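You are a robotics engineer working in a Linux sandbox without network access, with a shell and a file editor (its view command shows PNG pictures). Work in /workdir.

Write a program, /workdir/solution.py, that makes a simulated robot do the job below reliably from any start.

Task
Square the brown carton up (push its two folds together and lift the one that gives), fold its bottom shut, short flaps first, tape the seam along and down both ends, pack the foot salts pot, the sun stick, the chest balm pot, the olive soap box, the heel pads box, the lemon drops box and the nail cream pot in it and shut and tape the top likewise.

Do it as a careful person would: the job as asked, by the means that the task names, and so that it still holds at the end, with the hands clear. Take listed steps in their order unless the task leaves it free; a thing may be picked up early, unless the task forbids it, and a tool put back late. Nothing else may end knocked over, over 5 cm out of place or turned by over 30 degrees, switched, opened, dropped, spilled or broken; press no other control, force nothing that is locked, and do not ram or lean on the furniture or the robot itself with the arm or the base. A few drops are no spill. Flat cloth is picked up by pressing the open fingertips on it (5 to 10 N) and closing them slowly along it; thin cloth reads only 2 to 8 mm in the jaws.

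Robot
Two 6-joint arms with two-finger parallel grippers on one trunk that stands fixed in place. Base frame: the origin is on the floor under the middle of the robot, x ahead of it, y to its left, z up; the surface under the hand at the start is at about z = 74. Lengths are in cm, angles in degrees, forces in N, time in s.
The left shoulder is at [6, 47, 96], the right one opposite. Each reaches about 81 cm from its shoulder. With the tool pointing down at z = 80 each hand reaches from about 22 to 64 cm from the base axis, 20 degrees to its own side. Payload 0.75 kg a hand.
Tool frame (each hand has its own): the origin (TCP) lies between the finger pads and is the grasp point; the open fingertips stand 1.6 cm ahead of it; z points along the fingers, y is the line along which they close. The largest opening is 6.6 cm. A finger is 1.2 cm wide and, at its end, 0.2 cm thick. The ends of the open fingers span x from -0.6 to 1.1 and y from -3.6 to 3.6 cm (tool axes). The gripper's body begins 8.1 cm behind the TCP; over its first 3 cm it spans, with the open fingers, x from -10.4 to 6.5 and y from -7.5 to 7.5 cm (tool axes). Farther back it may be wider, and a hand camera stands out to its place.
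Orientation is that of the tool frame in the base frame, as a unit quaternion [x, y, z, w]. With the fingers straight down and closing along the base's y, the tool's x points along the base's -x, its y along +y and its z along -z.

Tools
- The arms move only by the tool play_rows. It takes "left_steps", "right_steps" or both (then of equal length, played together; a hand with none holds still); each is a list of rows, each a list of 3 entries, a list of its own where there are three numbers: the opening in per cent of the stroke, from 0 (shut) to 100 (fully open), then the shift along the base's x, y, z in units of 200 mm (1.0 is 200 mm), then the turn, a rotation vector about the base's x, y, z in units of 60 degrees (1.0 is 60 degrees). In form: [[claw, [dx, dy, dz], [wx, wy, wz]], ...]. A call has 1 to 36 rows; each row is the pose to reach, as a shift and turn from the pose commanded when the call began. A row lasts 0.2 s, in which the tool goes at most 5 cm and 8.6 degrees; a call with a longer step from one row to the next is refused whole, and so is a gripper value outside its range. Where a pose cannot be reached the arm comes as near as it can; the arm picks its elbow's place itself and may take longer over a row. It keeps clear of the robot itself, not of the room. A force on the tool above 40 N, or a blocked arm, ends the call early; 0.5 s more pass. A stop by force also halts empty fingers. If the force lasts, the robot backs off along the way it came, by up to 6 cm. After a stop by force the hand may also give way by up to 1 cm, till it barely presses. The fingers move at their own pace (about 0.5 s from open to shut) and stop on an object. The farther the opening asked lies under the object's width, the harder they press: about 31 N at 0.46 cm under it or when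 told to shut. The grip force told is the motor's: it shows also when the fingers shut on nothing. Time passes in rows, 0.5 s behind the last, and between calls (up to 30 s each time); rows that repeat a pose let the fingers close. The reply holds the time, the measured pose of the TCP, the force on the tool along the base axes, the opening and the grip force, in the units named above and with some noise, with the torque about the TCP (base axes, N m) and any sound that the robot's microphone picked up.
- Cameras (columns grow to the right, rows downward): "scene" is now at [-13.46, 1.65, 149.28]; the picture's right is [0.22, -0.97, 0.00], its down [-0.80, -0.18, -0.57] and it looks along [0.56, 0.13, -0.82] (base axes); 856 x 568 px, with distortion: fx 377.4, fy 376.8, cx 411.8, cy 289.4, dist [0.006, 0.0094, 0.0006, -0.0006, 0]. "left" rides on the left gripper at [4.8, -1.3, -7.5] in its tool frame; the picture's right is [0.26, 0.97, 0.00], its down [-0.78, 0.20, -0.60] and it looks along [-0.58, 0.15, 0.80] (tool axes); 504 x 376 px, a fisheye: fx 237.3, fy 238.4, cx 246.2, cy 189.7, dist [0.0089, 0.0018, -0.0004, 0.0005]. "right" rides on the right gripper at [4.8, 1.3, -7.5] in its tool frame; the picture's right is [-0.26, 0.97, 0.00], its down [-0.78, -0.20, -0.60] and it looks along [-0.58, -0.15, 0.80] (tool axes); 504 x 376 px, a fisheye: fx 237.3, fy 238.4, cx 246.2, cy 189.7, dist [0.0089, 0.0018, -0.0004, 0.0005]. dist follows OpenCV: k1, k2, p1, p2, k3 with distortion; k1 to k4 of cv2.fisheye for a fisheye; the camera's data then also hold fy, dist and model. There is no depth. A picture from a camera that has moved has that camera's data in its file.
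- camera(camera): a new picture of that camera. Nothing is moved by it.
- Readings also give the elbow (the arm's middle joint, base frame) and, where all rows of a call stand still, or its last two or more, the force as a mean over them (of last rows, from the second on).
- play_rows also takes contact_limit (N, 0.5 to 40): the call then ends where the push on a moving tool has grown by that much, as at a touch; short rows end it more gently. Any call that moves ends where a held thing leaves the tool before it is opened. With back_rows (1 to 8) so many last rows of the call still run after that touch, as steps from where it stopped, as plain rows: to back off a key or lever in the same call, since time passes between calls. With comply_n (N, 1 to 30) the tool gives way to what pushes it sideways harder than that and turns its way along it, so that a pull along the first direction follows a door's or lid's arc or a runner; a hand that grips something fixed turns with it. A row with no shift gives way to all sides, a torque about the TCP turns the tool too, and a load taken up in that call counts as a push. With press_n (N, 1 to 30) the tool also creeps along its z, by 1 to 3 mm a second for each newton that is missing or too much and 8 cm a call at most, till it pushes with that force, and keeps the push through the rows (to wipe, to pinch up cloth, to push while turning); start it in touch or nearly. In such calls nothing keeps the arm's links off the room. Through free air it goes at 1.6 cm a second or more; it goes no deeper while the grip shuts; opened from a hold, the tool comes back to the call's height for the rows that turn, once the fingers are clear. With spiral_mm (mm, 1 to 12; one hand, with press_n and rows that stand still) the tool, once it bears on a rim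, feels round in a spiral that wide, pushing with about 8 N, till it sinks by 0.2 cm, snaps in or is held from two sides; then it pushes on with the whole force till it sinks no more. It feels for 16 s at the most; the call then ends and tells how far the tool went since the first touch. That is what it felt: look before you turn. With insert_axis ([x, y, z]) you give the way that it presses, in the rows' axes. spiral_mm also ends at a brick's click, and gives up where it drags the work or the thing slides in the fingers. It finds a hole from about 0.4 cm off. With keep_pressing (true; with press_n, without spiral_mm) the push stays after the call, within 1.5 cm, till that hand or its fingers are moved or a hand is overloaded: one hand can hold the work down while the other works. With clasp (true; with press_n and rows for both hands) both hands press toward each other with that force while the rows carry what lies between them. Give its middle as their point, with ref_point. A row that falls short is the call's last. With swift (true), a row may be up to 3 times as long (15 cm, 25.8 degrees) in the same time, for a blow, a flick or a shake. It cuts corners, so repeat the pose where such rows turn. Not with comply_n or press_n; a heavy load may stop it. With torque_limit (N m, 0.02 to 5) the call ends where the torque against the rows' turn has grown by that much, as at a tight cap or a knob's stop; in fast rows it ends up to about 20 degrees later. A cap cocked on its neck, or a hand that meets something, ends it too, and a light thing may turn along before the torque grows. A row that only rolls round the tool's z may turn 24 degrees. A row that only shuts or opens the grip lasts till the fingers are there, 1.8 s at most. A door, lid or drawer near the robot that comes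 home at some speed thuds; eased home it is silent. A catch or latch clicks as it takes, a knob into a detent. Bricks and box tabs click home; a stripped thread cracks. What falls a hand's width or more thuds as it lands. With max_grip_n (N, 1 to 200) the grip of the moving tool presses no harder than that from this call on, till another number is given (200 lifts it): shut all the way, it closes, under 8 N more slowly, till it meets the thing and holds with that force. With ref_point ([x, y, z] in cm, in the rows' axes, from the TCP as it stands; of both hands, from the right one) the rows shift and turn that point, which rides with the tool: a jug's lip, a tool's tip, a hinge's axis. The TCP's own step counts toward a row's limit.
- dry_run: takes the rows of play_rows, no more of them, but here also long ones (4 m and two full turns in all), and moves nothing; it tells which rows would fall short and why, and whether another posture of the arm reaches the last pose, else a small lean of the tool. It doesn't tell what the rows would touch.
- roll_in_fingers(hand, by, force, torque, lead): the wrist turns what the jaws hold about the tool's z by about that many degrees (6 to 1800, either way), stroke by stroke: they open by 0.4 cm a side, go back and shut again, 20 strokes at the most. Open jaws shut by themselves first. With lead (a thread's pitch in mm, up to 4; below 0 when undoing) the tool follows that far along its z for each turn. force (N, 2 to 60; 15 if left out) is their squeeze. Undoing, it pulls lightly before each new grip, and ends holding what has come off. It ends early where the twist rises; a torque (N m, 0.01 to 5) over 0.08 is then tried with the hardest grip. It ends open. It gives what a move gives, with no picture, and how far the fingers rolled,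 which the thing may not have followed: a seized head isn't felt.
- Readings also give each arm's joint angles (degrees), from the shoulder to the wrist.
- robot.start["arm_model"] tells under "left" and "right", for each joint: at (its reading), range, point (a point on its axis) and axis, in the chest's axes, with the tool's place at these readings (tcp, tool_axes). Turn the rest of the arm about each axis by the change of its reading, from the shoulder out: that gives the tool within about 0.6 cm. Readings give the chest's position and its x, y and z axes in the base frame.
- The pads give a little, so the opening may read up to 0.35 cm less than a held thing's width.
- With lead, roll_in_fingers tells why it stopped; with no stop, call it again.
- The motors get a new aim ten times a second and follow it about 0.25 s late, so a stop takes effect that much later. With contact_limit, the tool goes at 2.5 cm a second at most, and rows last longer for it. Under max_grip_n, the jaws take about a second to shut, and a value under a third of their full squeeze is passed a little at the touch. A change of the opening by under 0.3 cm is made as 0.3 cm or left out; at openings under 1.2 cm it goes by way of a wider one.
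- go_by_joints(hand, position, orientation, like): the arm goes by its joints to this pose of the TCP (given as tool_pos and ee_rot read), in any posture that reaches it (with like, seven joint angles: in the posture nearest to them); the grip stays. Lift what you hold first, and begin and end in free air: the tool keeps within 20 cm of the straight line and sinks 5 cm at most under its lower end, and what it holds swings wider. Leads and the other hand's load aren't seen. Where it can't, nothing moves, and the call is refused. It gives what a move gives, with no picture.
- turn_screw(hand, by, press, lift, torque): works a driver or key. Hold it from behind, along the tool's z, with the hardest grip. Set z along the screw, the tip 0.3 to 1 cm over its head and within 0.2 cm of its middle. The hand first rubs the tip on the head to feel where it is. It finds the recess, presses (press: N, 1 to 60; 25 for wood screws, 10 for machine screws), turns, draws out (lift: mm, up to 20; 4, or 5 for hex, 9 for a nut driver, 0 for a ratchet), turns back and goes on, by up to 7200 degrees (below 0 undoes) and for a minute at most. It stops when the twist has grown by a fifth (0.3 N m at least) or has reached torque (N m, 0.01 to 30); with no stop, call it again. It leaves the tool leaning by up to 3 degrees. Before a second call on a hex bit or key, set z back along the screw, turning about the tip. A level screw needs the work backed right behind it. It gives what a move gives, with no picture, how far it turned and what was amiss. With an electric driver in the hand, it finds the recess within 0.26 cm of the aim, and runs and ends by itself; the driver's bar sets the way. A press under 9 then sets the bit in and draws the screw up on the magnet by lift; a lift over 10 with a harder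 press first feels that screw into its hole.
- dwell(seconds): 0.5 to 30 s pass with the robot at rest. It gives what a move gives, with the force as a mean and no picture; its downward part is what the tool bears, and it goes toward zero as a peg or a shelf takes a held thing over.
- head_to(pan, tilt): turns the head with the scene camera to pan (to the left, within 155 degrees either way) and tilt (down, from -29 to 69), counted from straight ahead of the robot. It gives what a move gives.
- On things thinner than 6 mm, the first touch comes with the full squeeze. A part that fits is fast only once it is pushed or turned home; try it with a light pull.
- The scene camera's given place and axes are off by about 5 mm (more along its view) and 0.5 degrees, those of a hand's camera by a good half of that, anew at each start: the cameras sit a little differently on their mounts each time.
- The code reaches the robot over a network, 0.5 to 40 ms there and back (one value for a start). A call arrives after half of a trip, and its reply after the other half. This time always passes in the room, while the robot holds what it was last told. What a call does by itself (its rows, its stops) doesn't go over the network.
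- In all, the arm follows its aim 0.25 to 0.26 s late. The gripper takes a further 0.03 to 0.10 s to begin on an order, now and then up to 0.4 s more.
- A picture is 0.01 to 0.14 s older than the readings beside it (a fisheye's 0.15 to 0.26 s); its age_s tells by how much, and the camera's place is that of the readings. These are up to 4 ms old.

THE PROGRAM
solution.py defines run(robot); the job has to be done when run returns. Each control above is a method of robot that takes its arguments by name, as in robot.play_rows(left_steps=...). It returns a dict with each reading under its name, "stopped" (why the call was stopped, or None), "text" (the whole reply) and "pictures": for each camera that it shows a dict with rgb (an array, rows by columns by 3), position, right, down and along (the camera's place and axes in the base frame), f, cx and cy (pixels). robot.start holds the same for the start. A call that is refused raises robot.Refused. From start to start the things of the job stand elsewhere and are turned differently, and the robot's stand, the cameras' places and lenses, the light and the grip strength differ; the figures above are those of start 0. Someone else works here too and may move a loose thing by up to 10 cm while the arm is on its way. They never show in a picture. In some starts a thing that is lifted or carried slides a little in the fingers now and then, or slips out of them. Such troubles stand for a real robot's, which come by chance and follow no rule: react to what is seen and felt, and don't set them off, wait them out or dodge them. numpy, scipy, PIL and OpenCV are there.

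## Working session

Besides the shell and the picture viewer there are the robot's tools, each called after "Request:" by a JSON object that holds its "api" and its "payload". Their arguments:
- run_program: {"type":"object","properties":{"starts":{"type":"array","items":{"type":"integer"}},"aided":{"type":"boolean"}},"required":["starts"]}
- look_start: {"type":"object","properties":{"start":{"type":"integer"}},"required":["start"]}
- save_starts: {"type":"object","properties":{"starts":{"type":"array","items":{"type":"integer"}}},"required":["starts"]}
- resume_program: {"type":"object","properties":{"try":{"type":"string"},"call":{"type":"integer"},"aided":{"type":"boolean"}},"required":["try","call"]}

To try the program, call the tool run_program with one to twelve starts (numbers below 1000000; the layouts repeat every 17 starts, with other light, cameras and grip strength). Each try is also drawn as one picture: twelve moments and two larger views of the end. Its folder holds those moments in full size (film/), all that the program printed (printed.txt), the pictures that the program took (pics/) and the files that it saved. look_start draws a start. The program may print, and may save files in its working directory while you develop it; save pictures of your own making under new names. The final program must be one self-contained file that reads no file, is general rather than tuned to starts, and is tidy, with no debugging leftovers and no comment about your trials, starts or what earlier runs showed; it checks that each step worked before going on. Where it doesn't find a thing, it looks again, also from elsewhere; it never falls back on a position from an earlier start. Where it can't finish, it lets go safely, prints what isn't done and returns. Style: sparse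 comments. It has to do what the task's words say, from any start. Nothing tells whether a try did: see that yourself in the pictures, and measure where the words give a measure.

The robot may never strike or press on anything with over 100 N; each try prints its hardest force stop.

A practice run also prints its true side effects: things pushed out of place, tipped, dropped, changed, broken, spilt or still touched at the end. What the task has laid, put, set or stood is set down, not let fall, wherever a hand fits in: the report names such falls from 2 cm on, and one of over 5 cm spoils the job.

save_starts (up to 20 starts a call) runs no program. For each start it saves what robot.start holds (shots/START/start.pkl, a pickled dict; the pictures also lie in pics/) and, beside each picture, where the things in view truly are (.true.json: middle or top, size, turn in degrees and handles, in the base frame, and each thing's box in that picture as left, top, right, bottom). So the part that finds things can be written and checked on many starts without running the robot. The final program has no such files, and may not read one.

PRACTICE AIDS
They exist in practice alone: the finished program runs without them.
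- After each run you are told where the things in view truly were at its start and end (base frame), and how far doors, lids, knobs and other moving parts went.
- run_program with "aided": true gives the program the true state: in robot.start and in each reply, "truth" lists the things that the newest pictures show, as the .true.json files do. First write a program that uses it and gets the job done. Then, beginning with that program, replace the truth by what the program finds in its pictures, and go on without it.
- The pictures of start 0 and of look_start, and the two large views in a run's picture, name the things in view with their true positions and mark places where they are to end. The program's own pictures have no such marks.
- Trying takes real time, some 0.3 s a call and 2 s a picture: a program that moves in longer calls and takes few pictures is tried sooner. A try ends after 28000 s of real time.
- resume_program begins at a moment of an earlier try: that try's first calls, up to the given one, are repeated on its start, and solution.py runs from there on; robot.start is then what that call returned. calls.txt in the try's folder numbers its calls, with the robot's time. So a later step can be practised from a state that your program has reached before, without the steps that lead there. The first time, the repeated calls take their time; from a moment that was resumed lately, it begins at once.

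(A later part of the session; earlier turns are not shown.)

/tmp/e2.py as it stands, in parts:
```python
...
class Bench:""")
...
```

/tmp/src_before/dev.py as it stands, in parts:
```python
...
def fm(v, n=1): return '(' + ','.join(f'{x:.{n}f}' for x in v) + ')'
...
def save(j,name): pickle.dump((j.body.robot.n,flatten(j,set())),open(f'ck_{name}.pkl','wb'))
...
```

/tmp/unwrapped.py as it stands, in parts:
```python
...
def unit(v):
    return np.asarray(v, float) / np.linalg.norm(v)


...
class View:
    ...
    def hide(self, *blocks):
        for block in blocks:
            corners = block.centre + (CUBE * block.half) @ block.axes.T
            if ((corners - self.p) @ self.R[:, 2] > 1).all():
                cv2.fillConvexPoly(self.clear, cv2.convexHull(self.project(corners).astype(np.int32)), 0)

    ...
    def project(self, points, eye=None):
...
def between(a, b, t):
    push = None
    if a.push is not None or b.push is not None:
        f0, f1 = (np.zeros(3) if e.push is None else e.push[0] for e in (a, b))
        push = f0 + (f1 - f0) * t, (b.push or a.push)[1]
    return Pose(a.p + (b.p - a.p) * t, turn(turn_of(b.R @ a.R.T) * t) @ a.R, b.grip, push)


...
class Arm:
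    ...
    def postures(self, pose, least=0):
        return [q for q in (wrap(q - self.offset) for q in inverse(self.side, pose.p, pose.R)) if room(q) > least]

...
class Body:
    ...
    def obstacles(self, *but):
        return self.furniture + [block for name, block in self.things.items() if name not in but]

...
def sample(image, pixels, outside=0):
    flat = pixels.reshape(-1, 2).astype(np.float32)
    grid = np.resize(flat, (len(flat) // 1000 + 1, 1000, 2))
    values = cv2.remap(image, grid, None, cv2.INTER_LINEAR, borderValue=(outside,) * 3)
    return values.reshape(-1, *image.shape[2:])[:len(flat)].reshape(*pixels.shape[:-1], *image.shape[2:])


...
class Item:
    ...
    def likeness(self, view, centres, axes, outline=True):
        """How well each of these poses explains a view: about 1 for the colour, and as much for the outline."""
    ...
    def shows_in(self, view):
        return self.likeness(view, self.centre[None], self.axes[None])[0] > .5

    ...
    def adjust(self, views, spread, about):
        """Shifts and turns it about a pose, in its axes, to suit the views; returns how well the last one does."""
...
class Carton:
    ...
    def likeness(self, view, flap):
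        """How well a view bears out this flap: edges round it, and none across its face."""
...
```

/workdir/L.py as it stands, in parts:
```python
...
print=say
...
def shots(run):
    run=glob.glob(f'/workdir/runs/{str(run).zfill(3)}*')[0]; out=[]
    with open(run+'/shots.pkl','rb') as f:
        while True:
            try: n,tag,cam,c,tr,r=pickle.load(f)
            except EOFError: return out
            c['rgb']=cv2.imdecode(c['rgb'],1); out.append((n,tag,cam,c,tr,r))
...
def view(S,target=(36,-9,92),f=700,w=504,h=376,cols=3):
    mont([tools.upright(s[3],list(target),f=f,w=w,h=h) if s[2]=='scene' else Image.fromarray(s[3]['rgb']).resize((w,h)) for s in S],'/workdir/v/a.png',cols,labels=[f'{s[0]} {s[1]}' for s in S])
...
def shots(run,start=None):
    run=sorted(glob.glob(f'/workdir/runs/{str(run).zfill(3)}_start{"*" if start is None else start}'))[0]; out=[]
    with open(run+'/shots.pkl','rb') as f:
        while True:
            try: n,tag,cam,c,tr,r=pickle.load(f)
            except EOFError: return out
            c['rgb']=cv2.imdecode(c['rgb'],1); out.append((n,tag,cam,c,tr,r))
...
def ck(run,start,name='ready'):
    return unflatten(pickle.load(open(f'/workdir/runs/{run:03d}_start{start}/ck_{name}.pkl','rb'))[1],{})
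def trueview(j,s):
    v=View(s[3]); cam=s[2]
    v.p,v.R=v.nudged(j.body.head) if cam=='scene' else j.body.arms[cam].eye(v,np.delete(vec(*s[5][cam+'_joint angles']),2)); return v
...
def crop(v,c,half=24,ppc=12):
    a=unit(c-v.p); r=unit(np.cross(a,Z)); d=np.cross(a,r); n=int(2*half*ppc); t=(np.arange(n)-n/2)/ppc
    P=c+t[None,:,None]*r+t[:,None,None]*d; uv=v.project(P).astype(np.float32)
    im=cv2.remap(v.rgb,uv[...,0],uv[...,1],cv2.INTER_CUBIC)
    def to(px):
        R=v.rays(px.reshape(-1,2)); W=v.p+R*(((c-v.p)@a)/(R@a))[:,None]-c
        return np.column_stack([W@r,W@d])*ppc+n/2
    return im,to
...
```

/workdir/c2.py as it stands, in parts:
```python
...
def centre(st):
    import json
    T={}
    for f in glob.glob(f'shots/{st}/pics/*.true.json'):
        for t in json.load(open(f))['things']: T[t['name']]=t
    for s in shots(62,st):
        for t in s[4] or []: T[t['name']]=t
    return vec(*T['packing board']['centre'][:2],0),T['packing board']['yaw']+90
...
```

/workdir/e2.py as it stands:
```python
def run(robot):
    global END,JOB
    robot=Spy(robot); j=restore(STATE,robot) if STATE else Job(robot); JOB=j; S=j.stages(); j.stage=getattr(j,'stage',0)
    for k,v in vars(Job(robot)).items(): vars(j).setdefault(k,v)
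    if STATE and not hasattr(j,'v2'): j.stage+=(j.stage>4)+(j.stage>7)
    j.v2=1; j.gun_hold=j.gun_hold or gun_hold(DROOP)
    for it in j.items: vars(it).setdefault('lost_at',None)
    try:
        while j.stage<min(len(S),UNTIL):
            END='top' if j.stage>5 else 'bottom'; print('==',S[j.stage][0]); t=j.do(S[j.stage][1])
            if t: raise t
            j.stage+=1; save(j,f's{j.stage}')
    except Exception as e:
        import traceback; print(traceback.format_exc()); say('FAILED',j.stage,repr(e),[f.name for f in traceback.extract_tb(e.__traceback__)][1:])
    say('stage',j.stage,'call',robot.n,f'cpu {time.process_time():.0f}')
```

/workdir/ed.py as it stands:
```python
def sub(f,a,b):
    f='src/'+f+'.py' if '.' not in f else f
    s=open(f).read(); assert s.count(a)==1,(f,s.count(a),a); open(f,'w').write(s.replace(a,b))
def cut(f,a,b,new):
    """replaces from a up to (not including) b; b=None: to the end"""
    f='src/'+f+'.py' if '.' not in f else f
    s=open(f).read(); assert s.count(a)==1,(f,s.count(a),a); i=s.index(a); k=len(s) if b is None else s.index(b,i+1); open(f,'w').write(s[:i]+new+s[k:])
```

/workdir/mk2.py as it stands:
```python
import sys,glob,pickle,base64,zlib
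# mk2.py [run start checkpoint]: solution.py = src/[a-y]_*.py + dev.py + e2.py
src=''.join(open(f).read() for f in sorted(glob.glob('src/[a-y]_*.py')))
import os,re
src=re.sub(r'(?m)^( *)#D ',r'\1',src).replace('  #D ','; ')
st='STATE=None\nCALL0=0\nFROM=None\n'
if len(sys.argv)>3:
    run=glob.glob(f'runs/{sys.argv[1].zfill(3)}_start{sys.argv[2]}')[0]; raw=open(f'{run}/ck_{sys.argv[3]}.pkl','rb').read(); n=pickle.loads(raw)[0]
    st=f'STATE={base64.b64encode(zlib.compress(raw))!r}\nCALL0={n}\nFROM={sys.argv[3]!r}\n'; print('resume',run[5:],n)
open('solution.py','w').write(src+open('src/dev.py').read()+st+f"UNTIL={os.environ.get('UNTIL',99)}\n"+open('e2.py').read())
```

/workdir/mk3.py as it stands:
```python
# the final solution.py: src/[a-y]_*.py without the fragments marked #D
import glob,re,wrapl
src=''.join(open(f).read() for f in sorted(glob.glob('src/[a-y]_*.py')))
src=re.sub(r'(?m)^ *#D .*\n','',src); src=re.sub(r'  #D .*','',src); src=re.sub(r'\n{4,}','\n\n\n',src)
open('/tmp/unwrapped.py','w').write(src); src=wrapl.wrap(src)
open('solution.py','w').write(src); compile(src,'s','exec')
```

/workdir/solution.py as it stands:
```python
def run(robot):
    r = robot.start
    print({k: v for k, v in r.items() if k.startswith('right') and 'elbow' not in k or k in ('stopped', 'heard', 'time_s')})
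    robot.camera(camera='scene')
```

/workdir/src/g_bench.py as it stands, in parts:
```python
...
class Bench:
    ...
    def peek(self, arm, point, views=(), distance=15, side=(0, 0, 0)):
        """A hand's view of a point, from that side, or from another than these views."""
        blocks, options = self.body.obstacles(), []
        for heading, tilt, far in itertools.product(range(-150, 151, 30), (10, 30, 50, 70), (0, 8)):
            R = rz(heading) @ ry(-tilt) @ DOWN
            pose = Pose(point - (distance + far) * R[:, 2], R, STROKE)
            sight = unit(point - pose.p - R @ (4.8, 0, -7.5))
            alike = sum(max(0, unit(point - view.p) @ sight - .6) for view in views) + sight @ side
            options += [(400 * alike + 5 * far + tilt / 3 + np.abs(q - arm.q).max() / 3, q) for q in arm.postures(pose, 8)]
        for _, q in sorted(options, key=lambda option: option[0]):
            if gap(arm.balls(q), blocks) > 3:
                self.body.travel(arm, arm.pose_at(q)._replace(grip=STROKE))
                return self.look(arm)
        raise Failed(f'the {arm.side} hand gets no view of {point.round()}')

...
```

View /workdir/v/a.png

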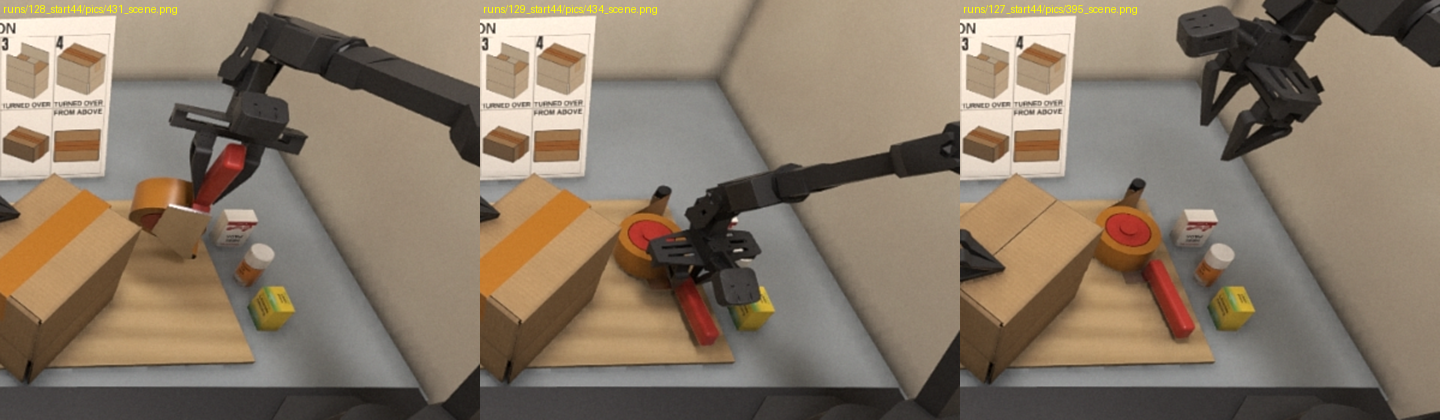

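```bash
cd /workdir && sed -n 45,92p src/f_items.py && sed -n 117,228p src/f_items.py && python - <<'E'
from ed import *
sub('e2.py',"def run(robot):","""_find=Bench.find
def find_halting(j,it):
    try: return _find(j,it)
    except Failed as e:
        if HALT: save(j,'halt'); raise RuntimeError(e)
        raise
Bench.find=find_halting
def run(robot):""")
sub('mk2.py','''f"UNTIL={os.environ.get('UNTIL',99)}\\n"''','''f"UNTIL={os.environ.get('UNTIL',99)}\\nHALT={os.environ.get('HALT',0)}\\n"''')
E
HALT=1 UNTIL=2 python mk2.py
```

```text
class Item:
    """A pot or a box. It is painted in bands, each (up to this share of its height, its hues)."""

    def __init__(self, name, size, mark, *bands):
        self.name, self.mark, self.round = name, mark, len(size) == 2
        self.size = vec(size[0], *size[-2:])
        self.centre = self.axes = self.lost_at = None
        self.views, self.known = [], False
        angles = np.arange(12) * 30
        ring = np.column_stack([cos(angles), sin(angles)]) if self.round else vec((1, 1), (-1, 1), (-1, -1), (1, -1))
        n = len(ring)
        self.corners = np.vstack([np.column_stack([ring, np.full(n, z)]) for z in (-1, 1)]) * self.size / 2
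        one, following = np.eye(2 * n), np.roll(np.arange(n), -1)
        low, high = one[:n], one[n:]
        across = (.5,) if self.round else (.12, .5, .88)
        ups = (.08, .25, .42, .58, .75, .92) if self.round else (.08, .3, .5, .7, .92)
        spots = [((1 - u) * ((1 - t) * low[i] + t * low[k]) + u * ((1 - t) * high[i] + t * high[k]), i, u)
                 for i, k in enumerate(following) for t in across for u in ups]
        spots += [(r * cap[i] + (1 - r) * cap.mean(0), n + u, u) for u, cap in enumerate((low, high))
                  for i in range(0, n, n // 4) for r in (.3, .8)]
        self.spots, self.spot_face, heights = map(np.array, zip(*spots))
        self.spot_band = np.searchsorted([band[0] for band in bands], heights)
        self.hues = [band[1:] for band in bands]
        self.rims = np.array([(i, k, i, n) for i, k in enumerate(following)]
                             + [(n + i, n + k, i, n + 1) for i, k in enumerate(following)]
                             + [(k, n + k, i, k) for i, k in enumerate(following)])
        sides = np.cross(self.corners[following] - self.corners[:n], Z) * self.size[2]
        cap = self.size[0] * self.size[1] * (.75 if self.round else 1)
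        self.faces = np.vstack([sides, -cap * Z, cap * Z])
        self.face_middles = np.vstack([(self.corners[:n] + self.corners[n + following]) / 2, np.outer((-.5, .5), self.size * Z)])

    @property
    def tilt(self):
        return math.degrees(math.acos(min(1, abs(self.axes[2, 2]))))

    def lose(self, near):
        self.views, self.known, self.lost_at = [], False, vec(*near[:2], 77)

    def block(self):
        return Block(self.centre, self.axes, self.size / 2 * ((.9, .9, 1) if self.round else 1))

    def held(self, tool, hold):
        """The item as it would be with the tool at that pose."""
        moved = copy.copy(self)
        moved.axes = tool.R @ hold.R.T
        moved.centre, moved.views = tool.p - moved.axes @ hold.p, []
        return moved

    def shows_in(self, view):
        return self.likeness(view, self.centre[None], self.axes[None])[0] > .5

    def posed(self, x, floor):
        """Poses from rows of (x, y, spin, two tilts, lift), and how far either end is off the floor."""
        tilts = Rotation.from_rotvec(np.radians(x[:, 3:6] * (1, 1, 0)))
        axes = (tilts * Rotation.from_euler('z', x[:, 2:3], True)).as_matrix()
        corners = self.corners @ axes.transpose(0, 2, 1) + x[:, None, :3] * (1, 1, 0)
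        ends = (floor(corners) - corners[..., 2]).reshape(len(x), 2, -1).max(2)
        return np.column_stack([x[:, :2], ends.max(1) + x[:, 5]]), axes, np.ptp(ends, axis=1)

    def best_pose(self, views, floor, crowd, spread, rounds):
        rng = np.random.default_rng(0)
        for i in range(rounds):
            centres, axes, unborne = self.posed(crowd, floor)
            score = sum(self.likeness(view, centres, axes) for view in views) / len(views) - .2 * crowd[:, 5] ** 2
            if spread[3]:
                score -= .05 * unborne.clip(0, 3) + .05
            order = np.argsort(-score)[:16]
            best, top = crowd[order], score[order[0]]
            crowd = scattered(best, spread * .75 ** i, rng)
        return top, best[0]

    def fit(self, views, floor, near, within=2.5):
        """Takes the pose round a place that suits the views best, standing or toppled, and returns how well it does."""
        rng = np.random.default_rng(1)
        spin = 0 if self.round else 1
        crowd = np.column_stack([near[:2] + rng.uniform(-within, within, (1400, 2)), spin * rng.uniform(0, 180, 1400),
                                 np.zeros((1400, 3))])
        crowd[::2, 3] = 180
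        standing = self.best_pose(views, floor, crowd[:600], vec(.6, .6, 15 * spin, 0, 0, 0), 9)
        heading, tilt = rng.uniform(0, 360, 1400), np.minimum(rng.uniform(15, 130, 1400), 90)
        crowd[:, 3:5] = np.column_stack([-sin(heading), cos(heading)]) * tilt[:, None]
        crowd[:, 2] = spin * (heading + 90 * rng.integers(0, 2, 1400))
        toppled = self.best_pose(views, floor, crowd, vec(.6, .6, 10 * spin, 10, 10, .15), 13)
        score, x = toppled if toppled[0] > standing[0] and np.hypot(*toppled[1][3:5]) > 12 else standing
        self.centre, self.axes = (part[0] for part in self.posed(x[None], floor)[:2])
        return score

    def adjust(self, views, spread, about):
        """Shifts and turns it about a pose, in its axes, to suit the views; returns how well the last one does."""
        rng = np.random.default_rng(0)
        crowd = np.vstack([np.zeros(6), rng.normal(0, spread, (600, 6))])
        for i in range(9):
            turns = Rotation.from_rotvec(np.radians(crowd[:, 3:] @ about.R.T)).as_matrix()
            centres, axes = about.p + turns @ (self.centre - about.p) + crowd[:, :3] @ about.R.T, turns @ self.axes
            scores = [self.likeness(view, centres, axes) for view in views]
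            order = np.argsort(((crowd / (spread + 1e-9)) ** 2).sum(1) * .01 - sum(scores))[:16]
            crowd = scattered(crowd[order], spread * .6 * .7 ** i, rng)
        self.centre, self.axes = centres[order[0]], axes[order[0]]
        return scores[-1][order[0]]

    def track(self, view):
        """Corrects the pose a little by a view from close by; says whether the item is still there."""
        was, upright = Pose(self.centre, np.eye(3)), self.tilt < 1
        spread = vec(.5, .5, .15, 0, 0, 0 if self.round else 5) if upright else vec(.5, .5, .3, 3, 3, 3)
        score = self.adjust(self.views[-1:] * (not upright) + [view], spread, was)  #D self.score = score
        return score > .35 and math.dist(was.p, self.centre) < 1.6

    def hold_seen(self, view, tool, hold):
        """How it sits in the fingers, as the hand's own camera shows it. A swivel has to show clearly to count."""
        straight, swivelled = self.held(tool, hold), self.held(tool, hold)
        scores = (straight.adjust([view], vec(.6, .05, .5, 0, 0, 0), tool),
                  swivelled.adjust([view], vec(.6, .05, .5, 0, 25, 0), tool))
        held = swivelled if scores[1] > scores[0] + .2 else straight  #D self.score = max(scores)
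        return hold._replace(p=(tool.p - held.centre) @ held.axes, R=held.axes.T @ tool.R) if max(scores) > .6 else hold

    def likely_places(self, view, floor, count=3):
        spots = np.array([(x, y, 77.5) for x in np.arange(20, 78, 1.5) for y in np.arange(-66, 66, 1.5)])
        marked = sample(cv2.blur(view.shares[self.mark] * view.clear, (21, 21)), view.project(spots))
        spots, marked = spots[marked > .005], marked[marked > .005]
        places = []
        if len(spots):
            rests = ((0, 0, 0, 0), (90, 0, 0, 0), (90, 0, 70, 0), (0, 90, 0, 0), (0, -90, 0, 0), (90, 0, -90, 0))
            poses = [self.posed(np.column_stack([spots[:, :2], np.tile(rest, (len(spots), 1))]), floor) for rest in rests]
            scores = np.max([self.likeness(view, *pose[:2], outline=False) for pose in poses], 0)
            scores = scores + 6 * marked.clip(0, .08)
            for spot in spots[np.argsort(-scores)]:
                if len(places) < count and all(np.linalg.norm(spot - place) > 5 for place in places):
                    places.append(spot)
        return places

    def balls(self):
        """The item as balls, in its own frame."""
        width, thickness, height = self.size
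        return np.array([(x, 0, z, thickness / 2) for x in {(thickness - width) / 2, (width - thickness) / 2}
                         for z in np.linspace(thickness - height, height - thickness, 3) / 2])

    def holds(self):
        """Ways to hold it: the pitch from its top, the worth, and the tool's poses in the item's frame."""
        reach = self.size[2] / 2
        for pitch, depth, past in itertools.product(range(-180, 180, 15), {1.2, 2, min(3, reach)}, (1, .3)):
            if past < 1 and not 25 < abs(pitch) < 155:
                continue
            for end in (1, -1) if 70 < abs(pitch) < 110 else (np.sign(cos(pitch)),):
                turns = [rz(spin) @ ry(pitch) @ DOWN for spin in range(0, 360, 15 if self.round else 90)]
                tip = end * (reach - depth) * Z
                yield pitch, min(depth, 2.2) / 2 + past - abs(wrap(pitch, 180)) / 90, [
                    tip_at(tip + past * R[:, 2], R, min(STROKE, self.width(R) + 3)) for R in turns]

    def width(self, R):
        return self.size[0] if self.round else np.abs(R[:, 1]) @ self.size


def goods():
    return [Item('foot salts pot', (4.6, 7.5), 'purple', (1, 'purple')),
            Item('sun stick', (3.6, 7.8), 'orange', (.6, 'orange'), (1, 'white')),
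            Item('chest balm pot', (5, 4.2), 'blue', (1, 'blue')),
            Item('olive soap box', (5, 3, 7.5), 'green', (1, 'green')),
            Item('heel pads box', (5, 2.8, 7), 'red', (.2, 'red'), (1, 'white', 'red')),
            Item('lemon drops box', (4.5, 3.2, 6), 'yellow', (.35, 'yellow', 'green'), (.95, 'yellow'), (1, 'yellow', 'green')),
            Item('nail cream pot', (4.2, 5), 'pink', (1, 'pink'))]
```

Request:
{"api": "run_program", "payload": {"starts": [46], "aided": true}}

```text
start 46: the program ran to its end; ended at 421 s after 289 calls; force stops 0; side effects: none; picture: runs/130_start46/film.png
truly, at the start (base frame, cm): foot salts pot middle [45.0, 29.9, 78.6], turned -25.0 degrees; brown carton inside top [32.0, 4.0, 82.7], turned -89.0 degrees; sun stick middle [47.2, -26.2, 78.8], turned 165.0 degrees; chest balm pot middle [52.6, 4.8, 77.0], turned -6.0 degrees; olive soap box middle [31.5, 29.5, 78.6], turned 118.0 degrees; heel pads box middle [41.0, -27.1, 78.4], turned -112.0 degrees; lemon drops box middle [32.2, -28.3, 77.9], turned -3.0 degrees; nail cream pot middle [31.4, 19.5, 77.4], turned 164.0 degrees; brown carton back wall middle [36.8, -10.9, 76.0], turned to 178.0 degrees (shut 90.0, open 0.0); brown carton back bottom flap middle [28.0, -11.1, 76.0], turned to 0.0 degrees (shut 90.0, open 0.0); packing board middle [36.7, -3.4, 74.4], turned -89.0 degrees; brown carton back top flap middle [45.7, -10.7, 76.0], turned to 0.0 degrees (shut 90.0, open 0.0); brown carton front bottom flap middle [27.6, 3.9, 75.1], turned to 0.0 degrees (shut 90.0, open 0.0); brown carton left wall middle [36.4, 7.6, 75.7], turned to 2.0 degrees (shut 90.0, open 0.0); brown carton left bottom flap middle [27.9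, 7.4, 75.7], turned to 0.0 degrees (shut 90.0, open 0.0); brown carton front top flap middle [45.4, 4.3, 75.1], turned to 0.0 degrees (shut 90.0, open 0.0)
truly, at the end (base frame, cm): foot salts pot middle [36.6, 38.7, 78.6], turned 66.0 degrees; brown carton inside top [32.0, 4.0, 82.7], turned -89.0 degrees; sun stick middle [51.5, -54.5, 77.9], turned 14.0 degrees; chest balm pot middle [44.6, 38.8, 77.0], turned 174.0 degrees; olive soap box middle [48.6, 48.3, 77.7], turned -179.0 degrees; heel pads box middle [43.3, -54.8, 77.5], turned 178.0 degrees; lemon drops box middle [35.3, -55.1, 77.0], turned 180.0 degrees; nail cream pot middle [28.3, 38.4, 77.4], turned -92.0 degrees; red tape gun middle [38.9, -42.3, 77.8], turned 1.0 degrees; brown carton right bottom flap middle [28.4, -14.6, 75.3], turned to -0.0 degrees (shut 90.0, open 0.0); brown carton right wall middle [36.9, -14.4, 75.3], turned to 2.0 degrees (shut 90.0, open 0.0); brown carton back bottom flap middle [28.0, -11.1, 76.0], turned to 0.0 degrees (shut 90.0, open 0.0); brown carton back wall middle [36.8, -10.9, 76.0], turned to 178.0 degrees (shut 90.0, open 0.0)
truly, parts that move: brown carton back wall turns from 90 (shut) to 0 (open) degrees: 178 at the start, 178 to 178 on the way, 178 at the end; brown carton back bottom flap turns from 90 (shut) to 0 (open) degrees: 0 at the start, 0 to 0 on the way, 0 at the end; brown carton back top flap turns from 90 (shut) to 0 (open) degrees: 0 at the start, 0 to 0 on the way, 0 at the end; brown carton front bottom flap turns from 90 (shut) to 0 (open) degrees: 0 at the start, 0 to 0 on the way, 0 at the end; brown carton left wall turns from 90 (shut) to 0 (open) degrees: 2 at the start, 2 to 2 on the way, 2 at the end; brown carton left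 bottom flap turns from 90 (shut) to 0 (open) degrees: 0 at the start, 0 to 0 on the way, 0 at the end; brown carton front top flap turns from 90 (shut) to 0 (open) degrees: 0 at the start, 0 to 0 on the way, 0 at the end; brown carton left top flap turns from 90 (shut) to 0 (open) degrees: 0 at the start, 0 to 0 on the way, 0 at the end
Once more: the hand missed the nail cream pot.
FAILED 1 RuntimeError(Failed('the sun stick is not to be found')) ['do', 'clear_bench', 'pers', 'persevere', 'find_halting']
stage 1 call 289 cpu 26
```

```bash
cd /workdir && grep -i "sun" runs/130_start46/log.txt | cut -c1-130 | head -14; cat > c73.py <<'E'
from L import *
j=ck(130,46,'halt'); S=shots(130,46); it=j.items[1]
def V(s):
    v=trueview(j,s); v.wood=j.body.wood[s[2]]; v.hide(*(b for n,b in j.body.things.items() if n in GUN_PARTS)); return v
print({k:fm(v,2) for k,v in j.body.wood.items()})
ims=[]
for s in S:
    t=[t for t in s[4] or [] if t['name']=='sun stick']
    if not t or s[0]<70 or (s[0]>130 and s[0]<215) or s[0]>262: continue
    v=V(s); c=vec(*t[0]['centre']); it.centre,it.axes=c,np.eye(3)
    sc=it.fit([v],j.floor,c,1.5); col=it.likeness(v,it.centre[None],it.axes[None],False)[0]
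    lo,hi=(v.project(it.centre+z*Z+unit((v.p-it.centre)*(1,1,0))*1.8) for z in (-1.5,2.5))
    print(s[0],s[2],fm(it.centre-c),f'tilt{it.tilt:.0f} fit{sc:.2f} col{col:.2f} low',fm(sample(v.tone,lo[None])[0]-v.wood,2),'high',fm(sample(v.tone,hi[None])[0]-v.wood,2),f'clear{sample(v.clear,lo[None])[0]:.0f}')
    m=v.project(it.centre).astype(int); r=30 if s[2]=='scene' else 70
    ims.append(Image.fromarray(v.rgb).crop((m[0]-r,m[1]-r,m[0]+r,m[1]+r)).resize((200,200),Image.LANCZOS))
M=Image.new('RGB',(200*6,200*((len(ims)+5)//6)))
for k,im in enumerate(ims): M.paste(im,(200*(k%6),200*(k//6)))
M.save('v/a.png')
E
python c73.py
```

```text
86 inspect sun  True (47.3,-26.7,78.8) tilt0 [47.2, -26.2, 78.8] 0
90 sun  True 0.71 (47.3,-26.8,78.8) seen (-0.0,-0.1,0.0) tilt0 true (-0.4,0.5,-0.0) tilt0
97 hold sun  0.34 o3.2 (0.0,0.0,0.0) tilt1 true (-0.1,0.5,-0.3) tilt0
225 inspect sun  False (51.4,-54.9,77.9) tilt0 [51.5, -54.5, 77.9] 0
234 inspect sun  False (36.5,-56.1,75.6) tilt90 [51.5, -54.5, 77.9] 0
243 inspect sun  False (51.4,-55.0,77.9) tilt0 [51.5, -54.5, 77.9] 0
249 inspect sun  False (62.8,-6.1,85.3) tilt89 [51.5, -54.5, 77.9] 0
272 inspect sun  False (61.7,-8.2,83.3) tilt34 [51.5, -54.5, 77.9] 0
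284 inspect sun  False (51.4,-54.9,77.9) tilt0 [51.5, -54.5, 77.9] 0
<run_path>.Failed: the sun stick is not to be found
RuntimeError: the sun stick is not to be found
{'left': '(4.78,0.44,0.54)', 'right': '(4.76,0.40,0.52)', 'scene': '(4.92,0.42,0.52)'}
74 left (2.3,-4.7,-1.4) tilt79 fit-0.52 col-0.03 low (-4.78,-0.44,-0.54) high (-4.78,-0.44,-0.54) clear0
83 right (0.1,-0.6,0.0) tilt0 fit0.87 col0.27 low (-0.63,0.43,0.28) high (-0.20,-0.02,-0.15) clear1
86 right (0.2,-0.6,0.0) tilt0 fit1.38 col0.60 low (-0.76,0.68,0.63) high (-0.21,-0.12,-0.21) clear1
90 right (0.1,-0.6,0.0) tilt0 fit0.71 col0.09 low (-0.69,0.44,0.33) high (-0.22,-0.10,-0.18) clear1
97 right (2.2,-0.6,-6.8) tilt0 fit0.27 col0.08 low (-0.18,0.44,0.12) high (-0.02,0.06,-0.18) clear1
108 left (0.2,-3.3,0.0) tilt0 fit-0.00 col0.13 low (-1.11,0.51,0.40) high (0.04,-0.21,-0.29) clear0
113 left (0.2,-2.2,0.0) tilt0 fit-0.09 col0.13 low (-1.11,0.45,0.25) high (0.02,-0.23,-0.31) clear0
119 left (2.5,-0.0,-1.5) tilt81 fit-0.45 col-0.03 low (-4.78,-0.44,-0.54) high (-4.78,-0.44,-0.54) clear0
129 right (3.8,-4.1,-0.2) tilt54 fit-0.62 col-0.03 low (-4.76,-0.40,-0.52) high (-4.76,-0.40,-0.52) clear0
219 scene (0.2,-0.5,0.0) tilt0 fit1.14 col0.22 low (-0.53,0.52,0.34) high (-0.03,-0.22,-0.30) clear1
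222 right (-0.2,-0.5,0.0) tilt0 fit0.78 col0.17 low (-0.57,0.36,0.02) high (-0.09,-0.26,-0.32) clear1
225 right (-0.1,0.0,0.0) tilt0 fit-0.08 col0.02 low (-1.29,0.43,0.24) high (0.12,-0.23,-0.36) clear0
228 right (-0.2,-0.4,0.0) tilt0 fit0.57 col0.02 low (-0.47,0.18,-0.14) high (-0.11,-0.23,-0.32) clear1
231 right (-3.6,-0.7,-1.9) tilt89 fit0.81 col0.23 low (-0.47,-0.38,-0.41) high (-0.63,-0.33,-0.40) clear1
234 right (-0.6,0.9,0.0) tilt0 fit0.46 col0.20 low (-0.69,0.41,0.31) high (0.04,-0.22,-0.35) clear0
237 scene (0.2,-0.5,0.0) tilt0 fit1.16 col0.23 low (-0.60,0.55,0.40) high (-0.04,-0.21,-0.30) clear1
240 right (-0.2,-0.5,0.0) tilt0 fit0.72 col0.13 low (-0.64,0.39,-0.04) high (-0.19,-0.30,-0.30) clear1
243 right (-0.1,0.7,0.0) tilt0 fit-0.10 col0.02 low (-1.39,0.37,0.25) high (0.04,-0.23,-0.34) clear0
246 right (6.2,-0.2,-0.5) tilt62 fit-0.95 col-0.03 low (-4.76,-0.40,-0.52) high (-4.76,-0.40,-0.52) clear0
249 right (-4.9,2.6,-0.5) tilt69 fit-5.04 col-0.03 low (-4.76,-0.40,-0.52) high (-4.76,-0.40,-0.52) clear0
252 left (1.7,-0.1,-1.0) tilt73 fit-0.50 col-0.03 low (-4.78,-0.44,-0.54) high (-4.78,-0.44,-0.54) clear0
255 left (2.1,-0.2,-1.0) tilt72 fit-0.61 col-0.03 low (-4.78,-0.44,-0.54) high (-4.78,-0.44,-0.54) clear0
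258 left (4.1,0.2,-1.1) tilt73 fit-0.55 col-0.03 low (-4.78,-0.44,-0.54) high (-4.78,-0.44,-0.54) clear0
261 left (2.8,0.4,-0.9) tilt70 fit-0.47 col-0.03 low (-4.78,-0.44,-0.54) high (-4.78,-0.44,-0.54) clear0
```

View /workdir/v/a.png

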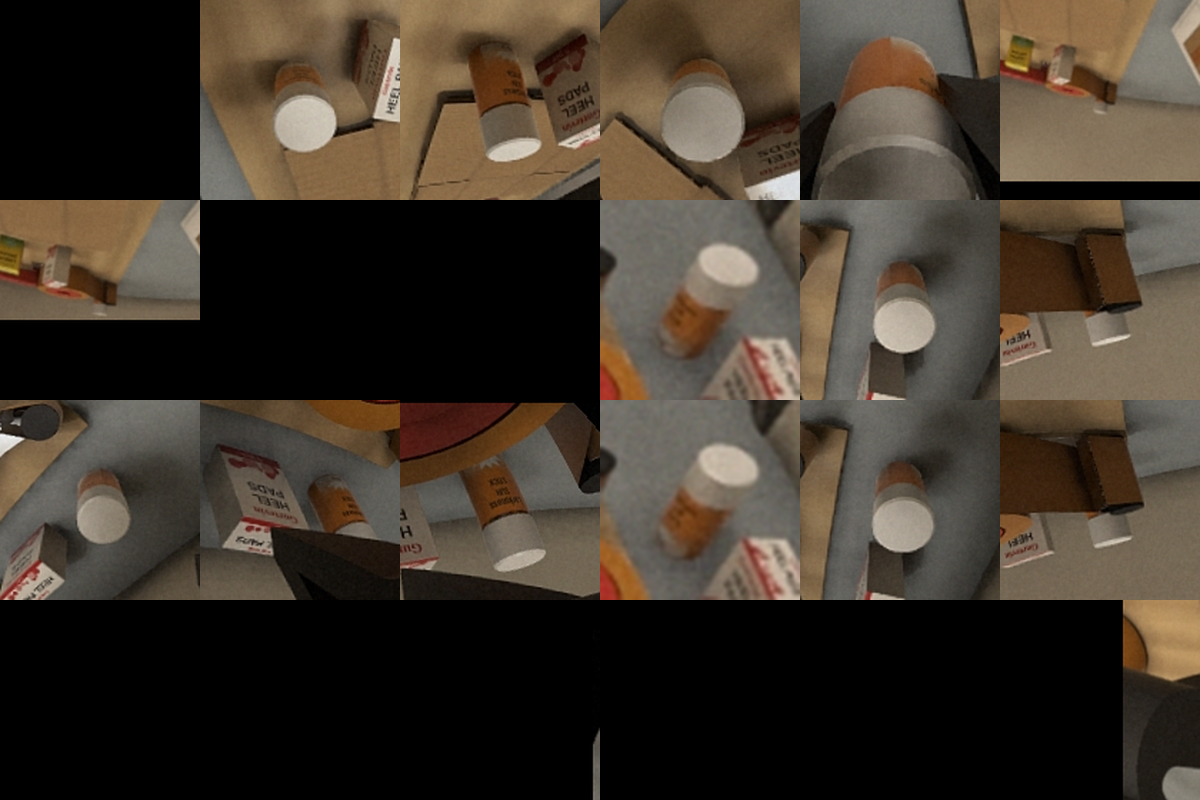

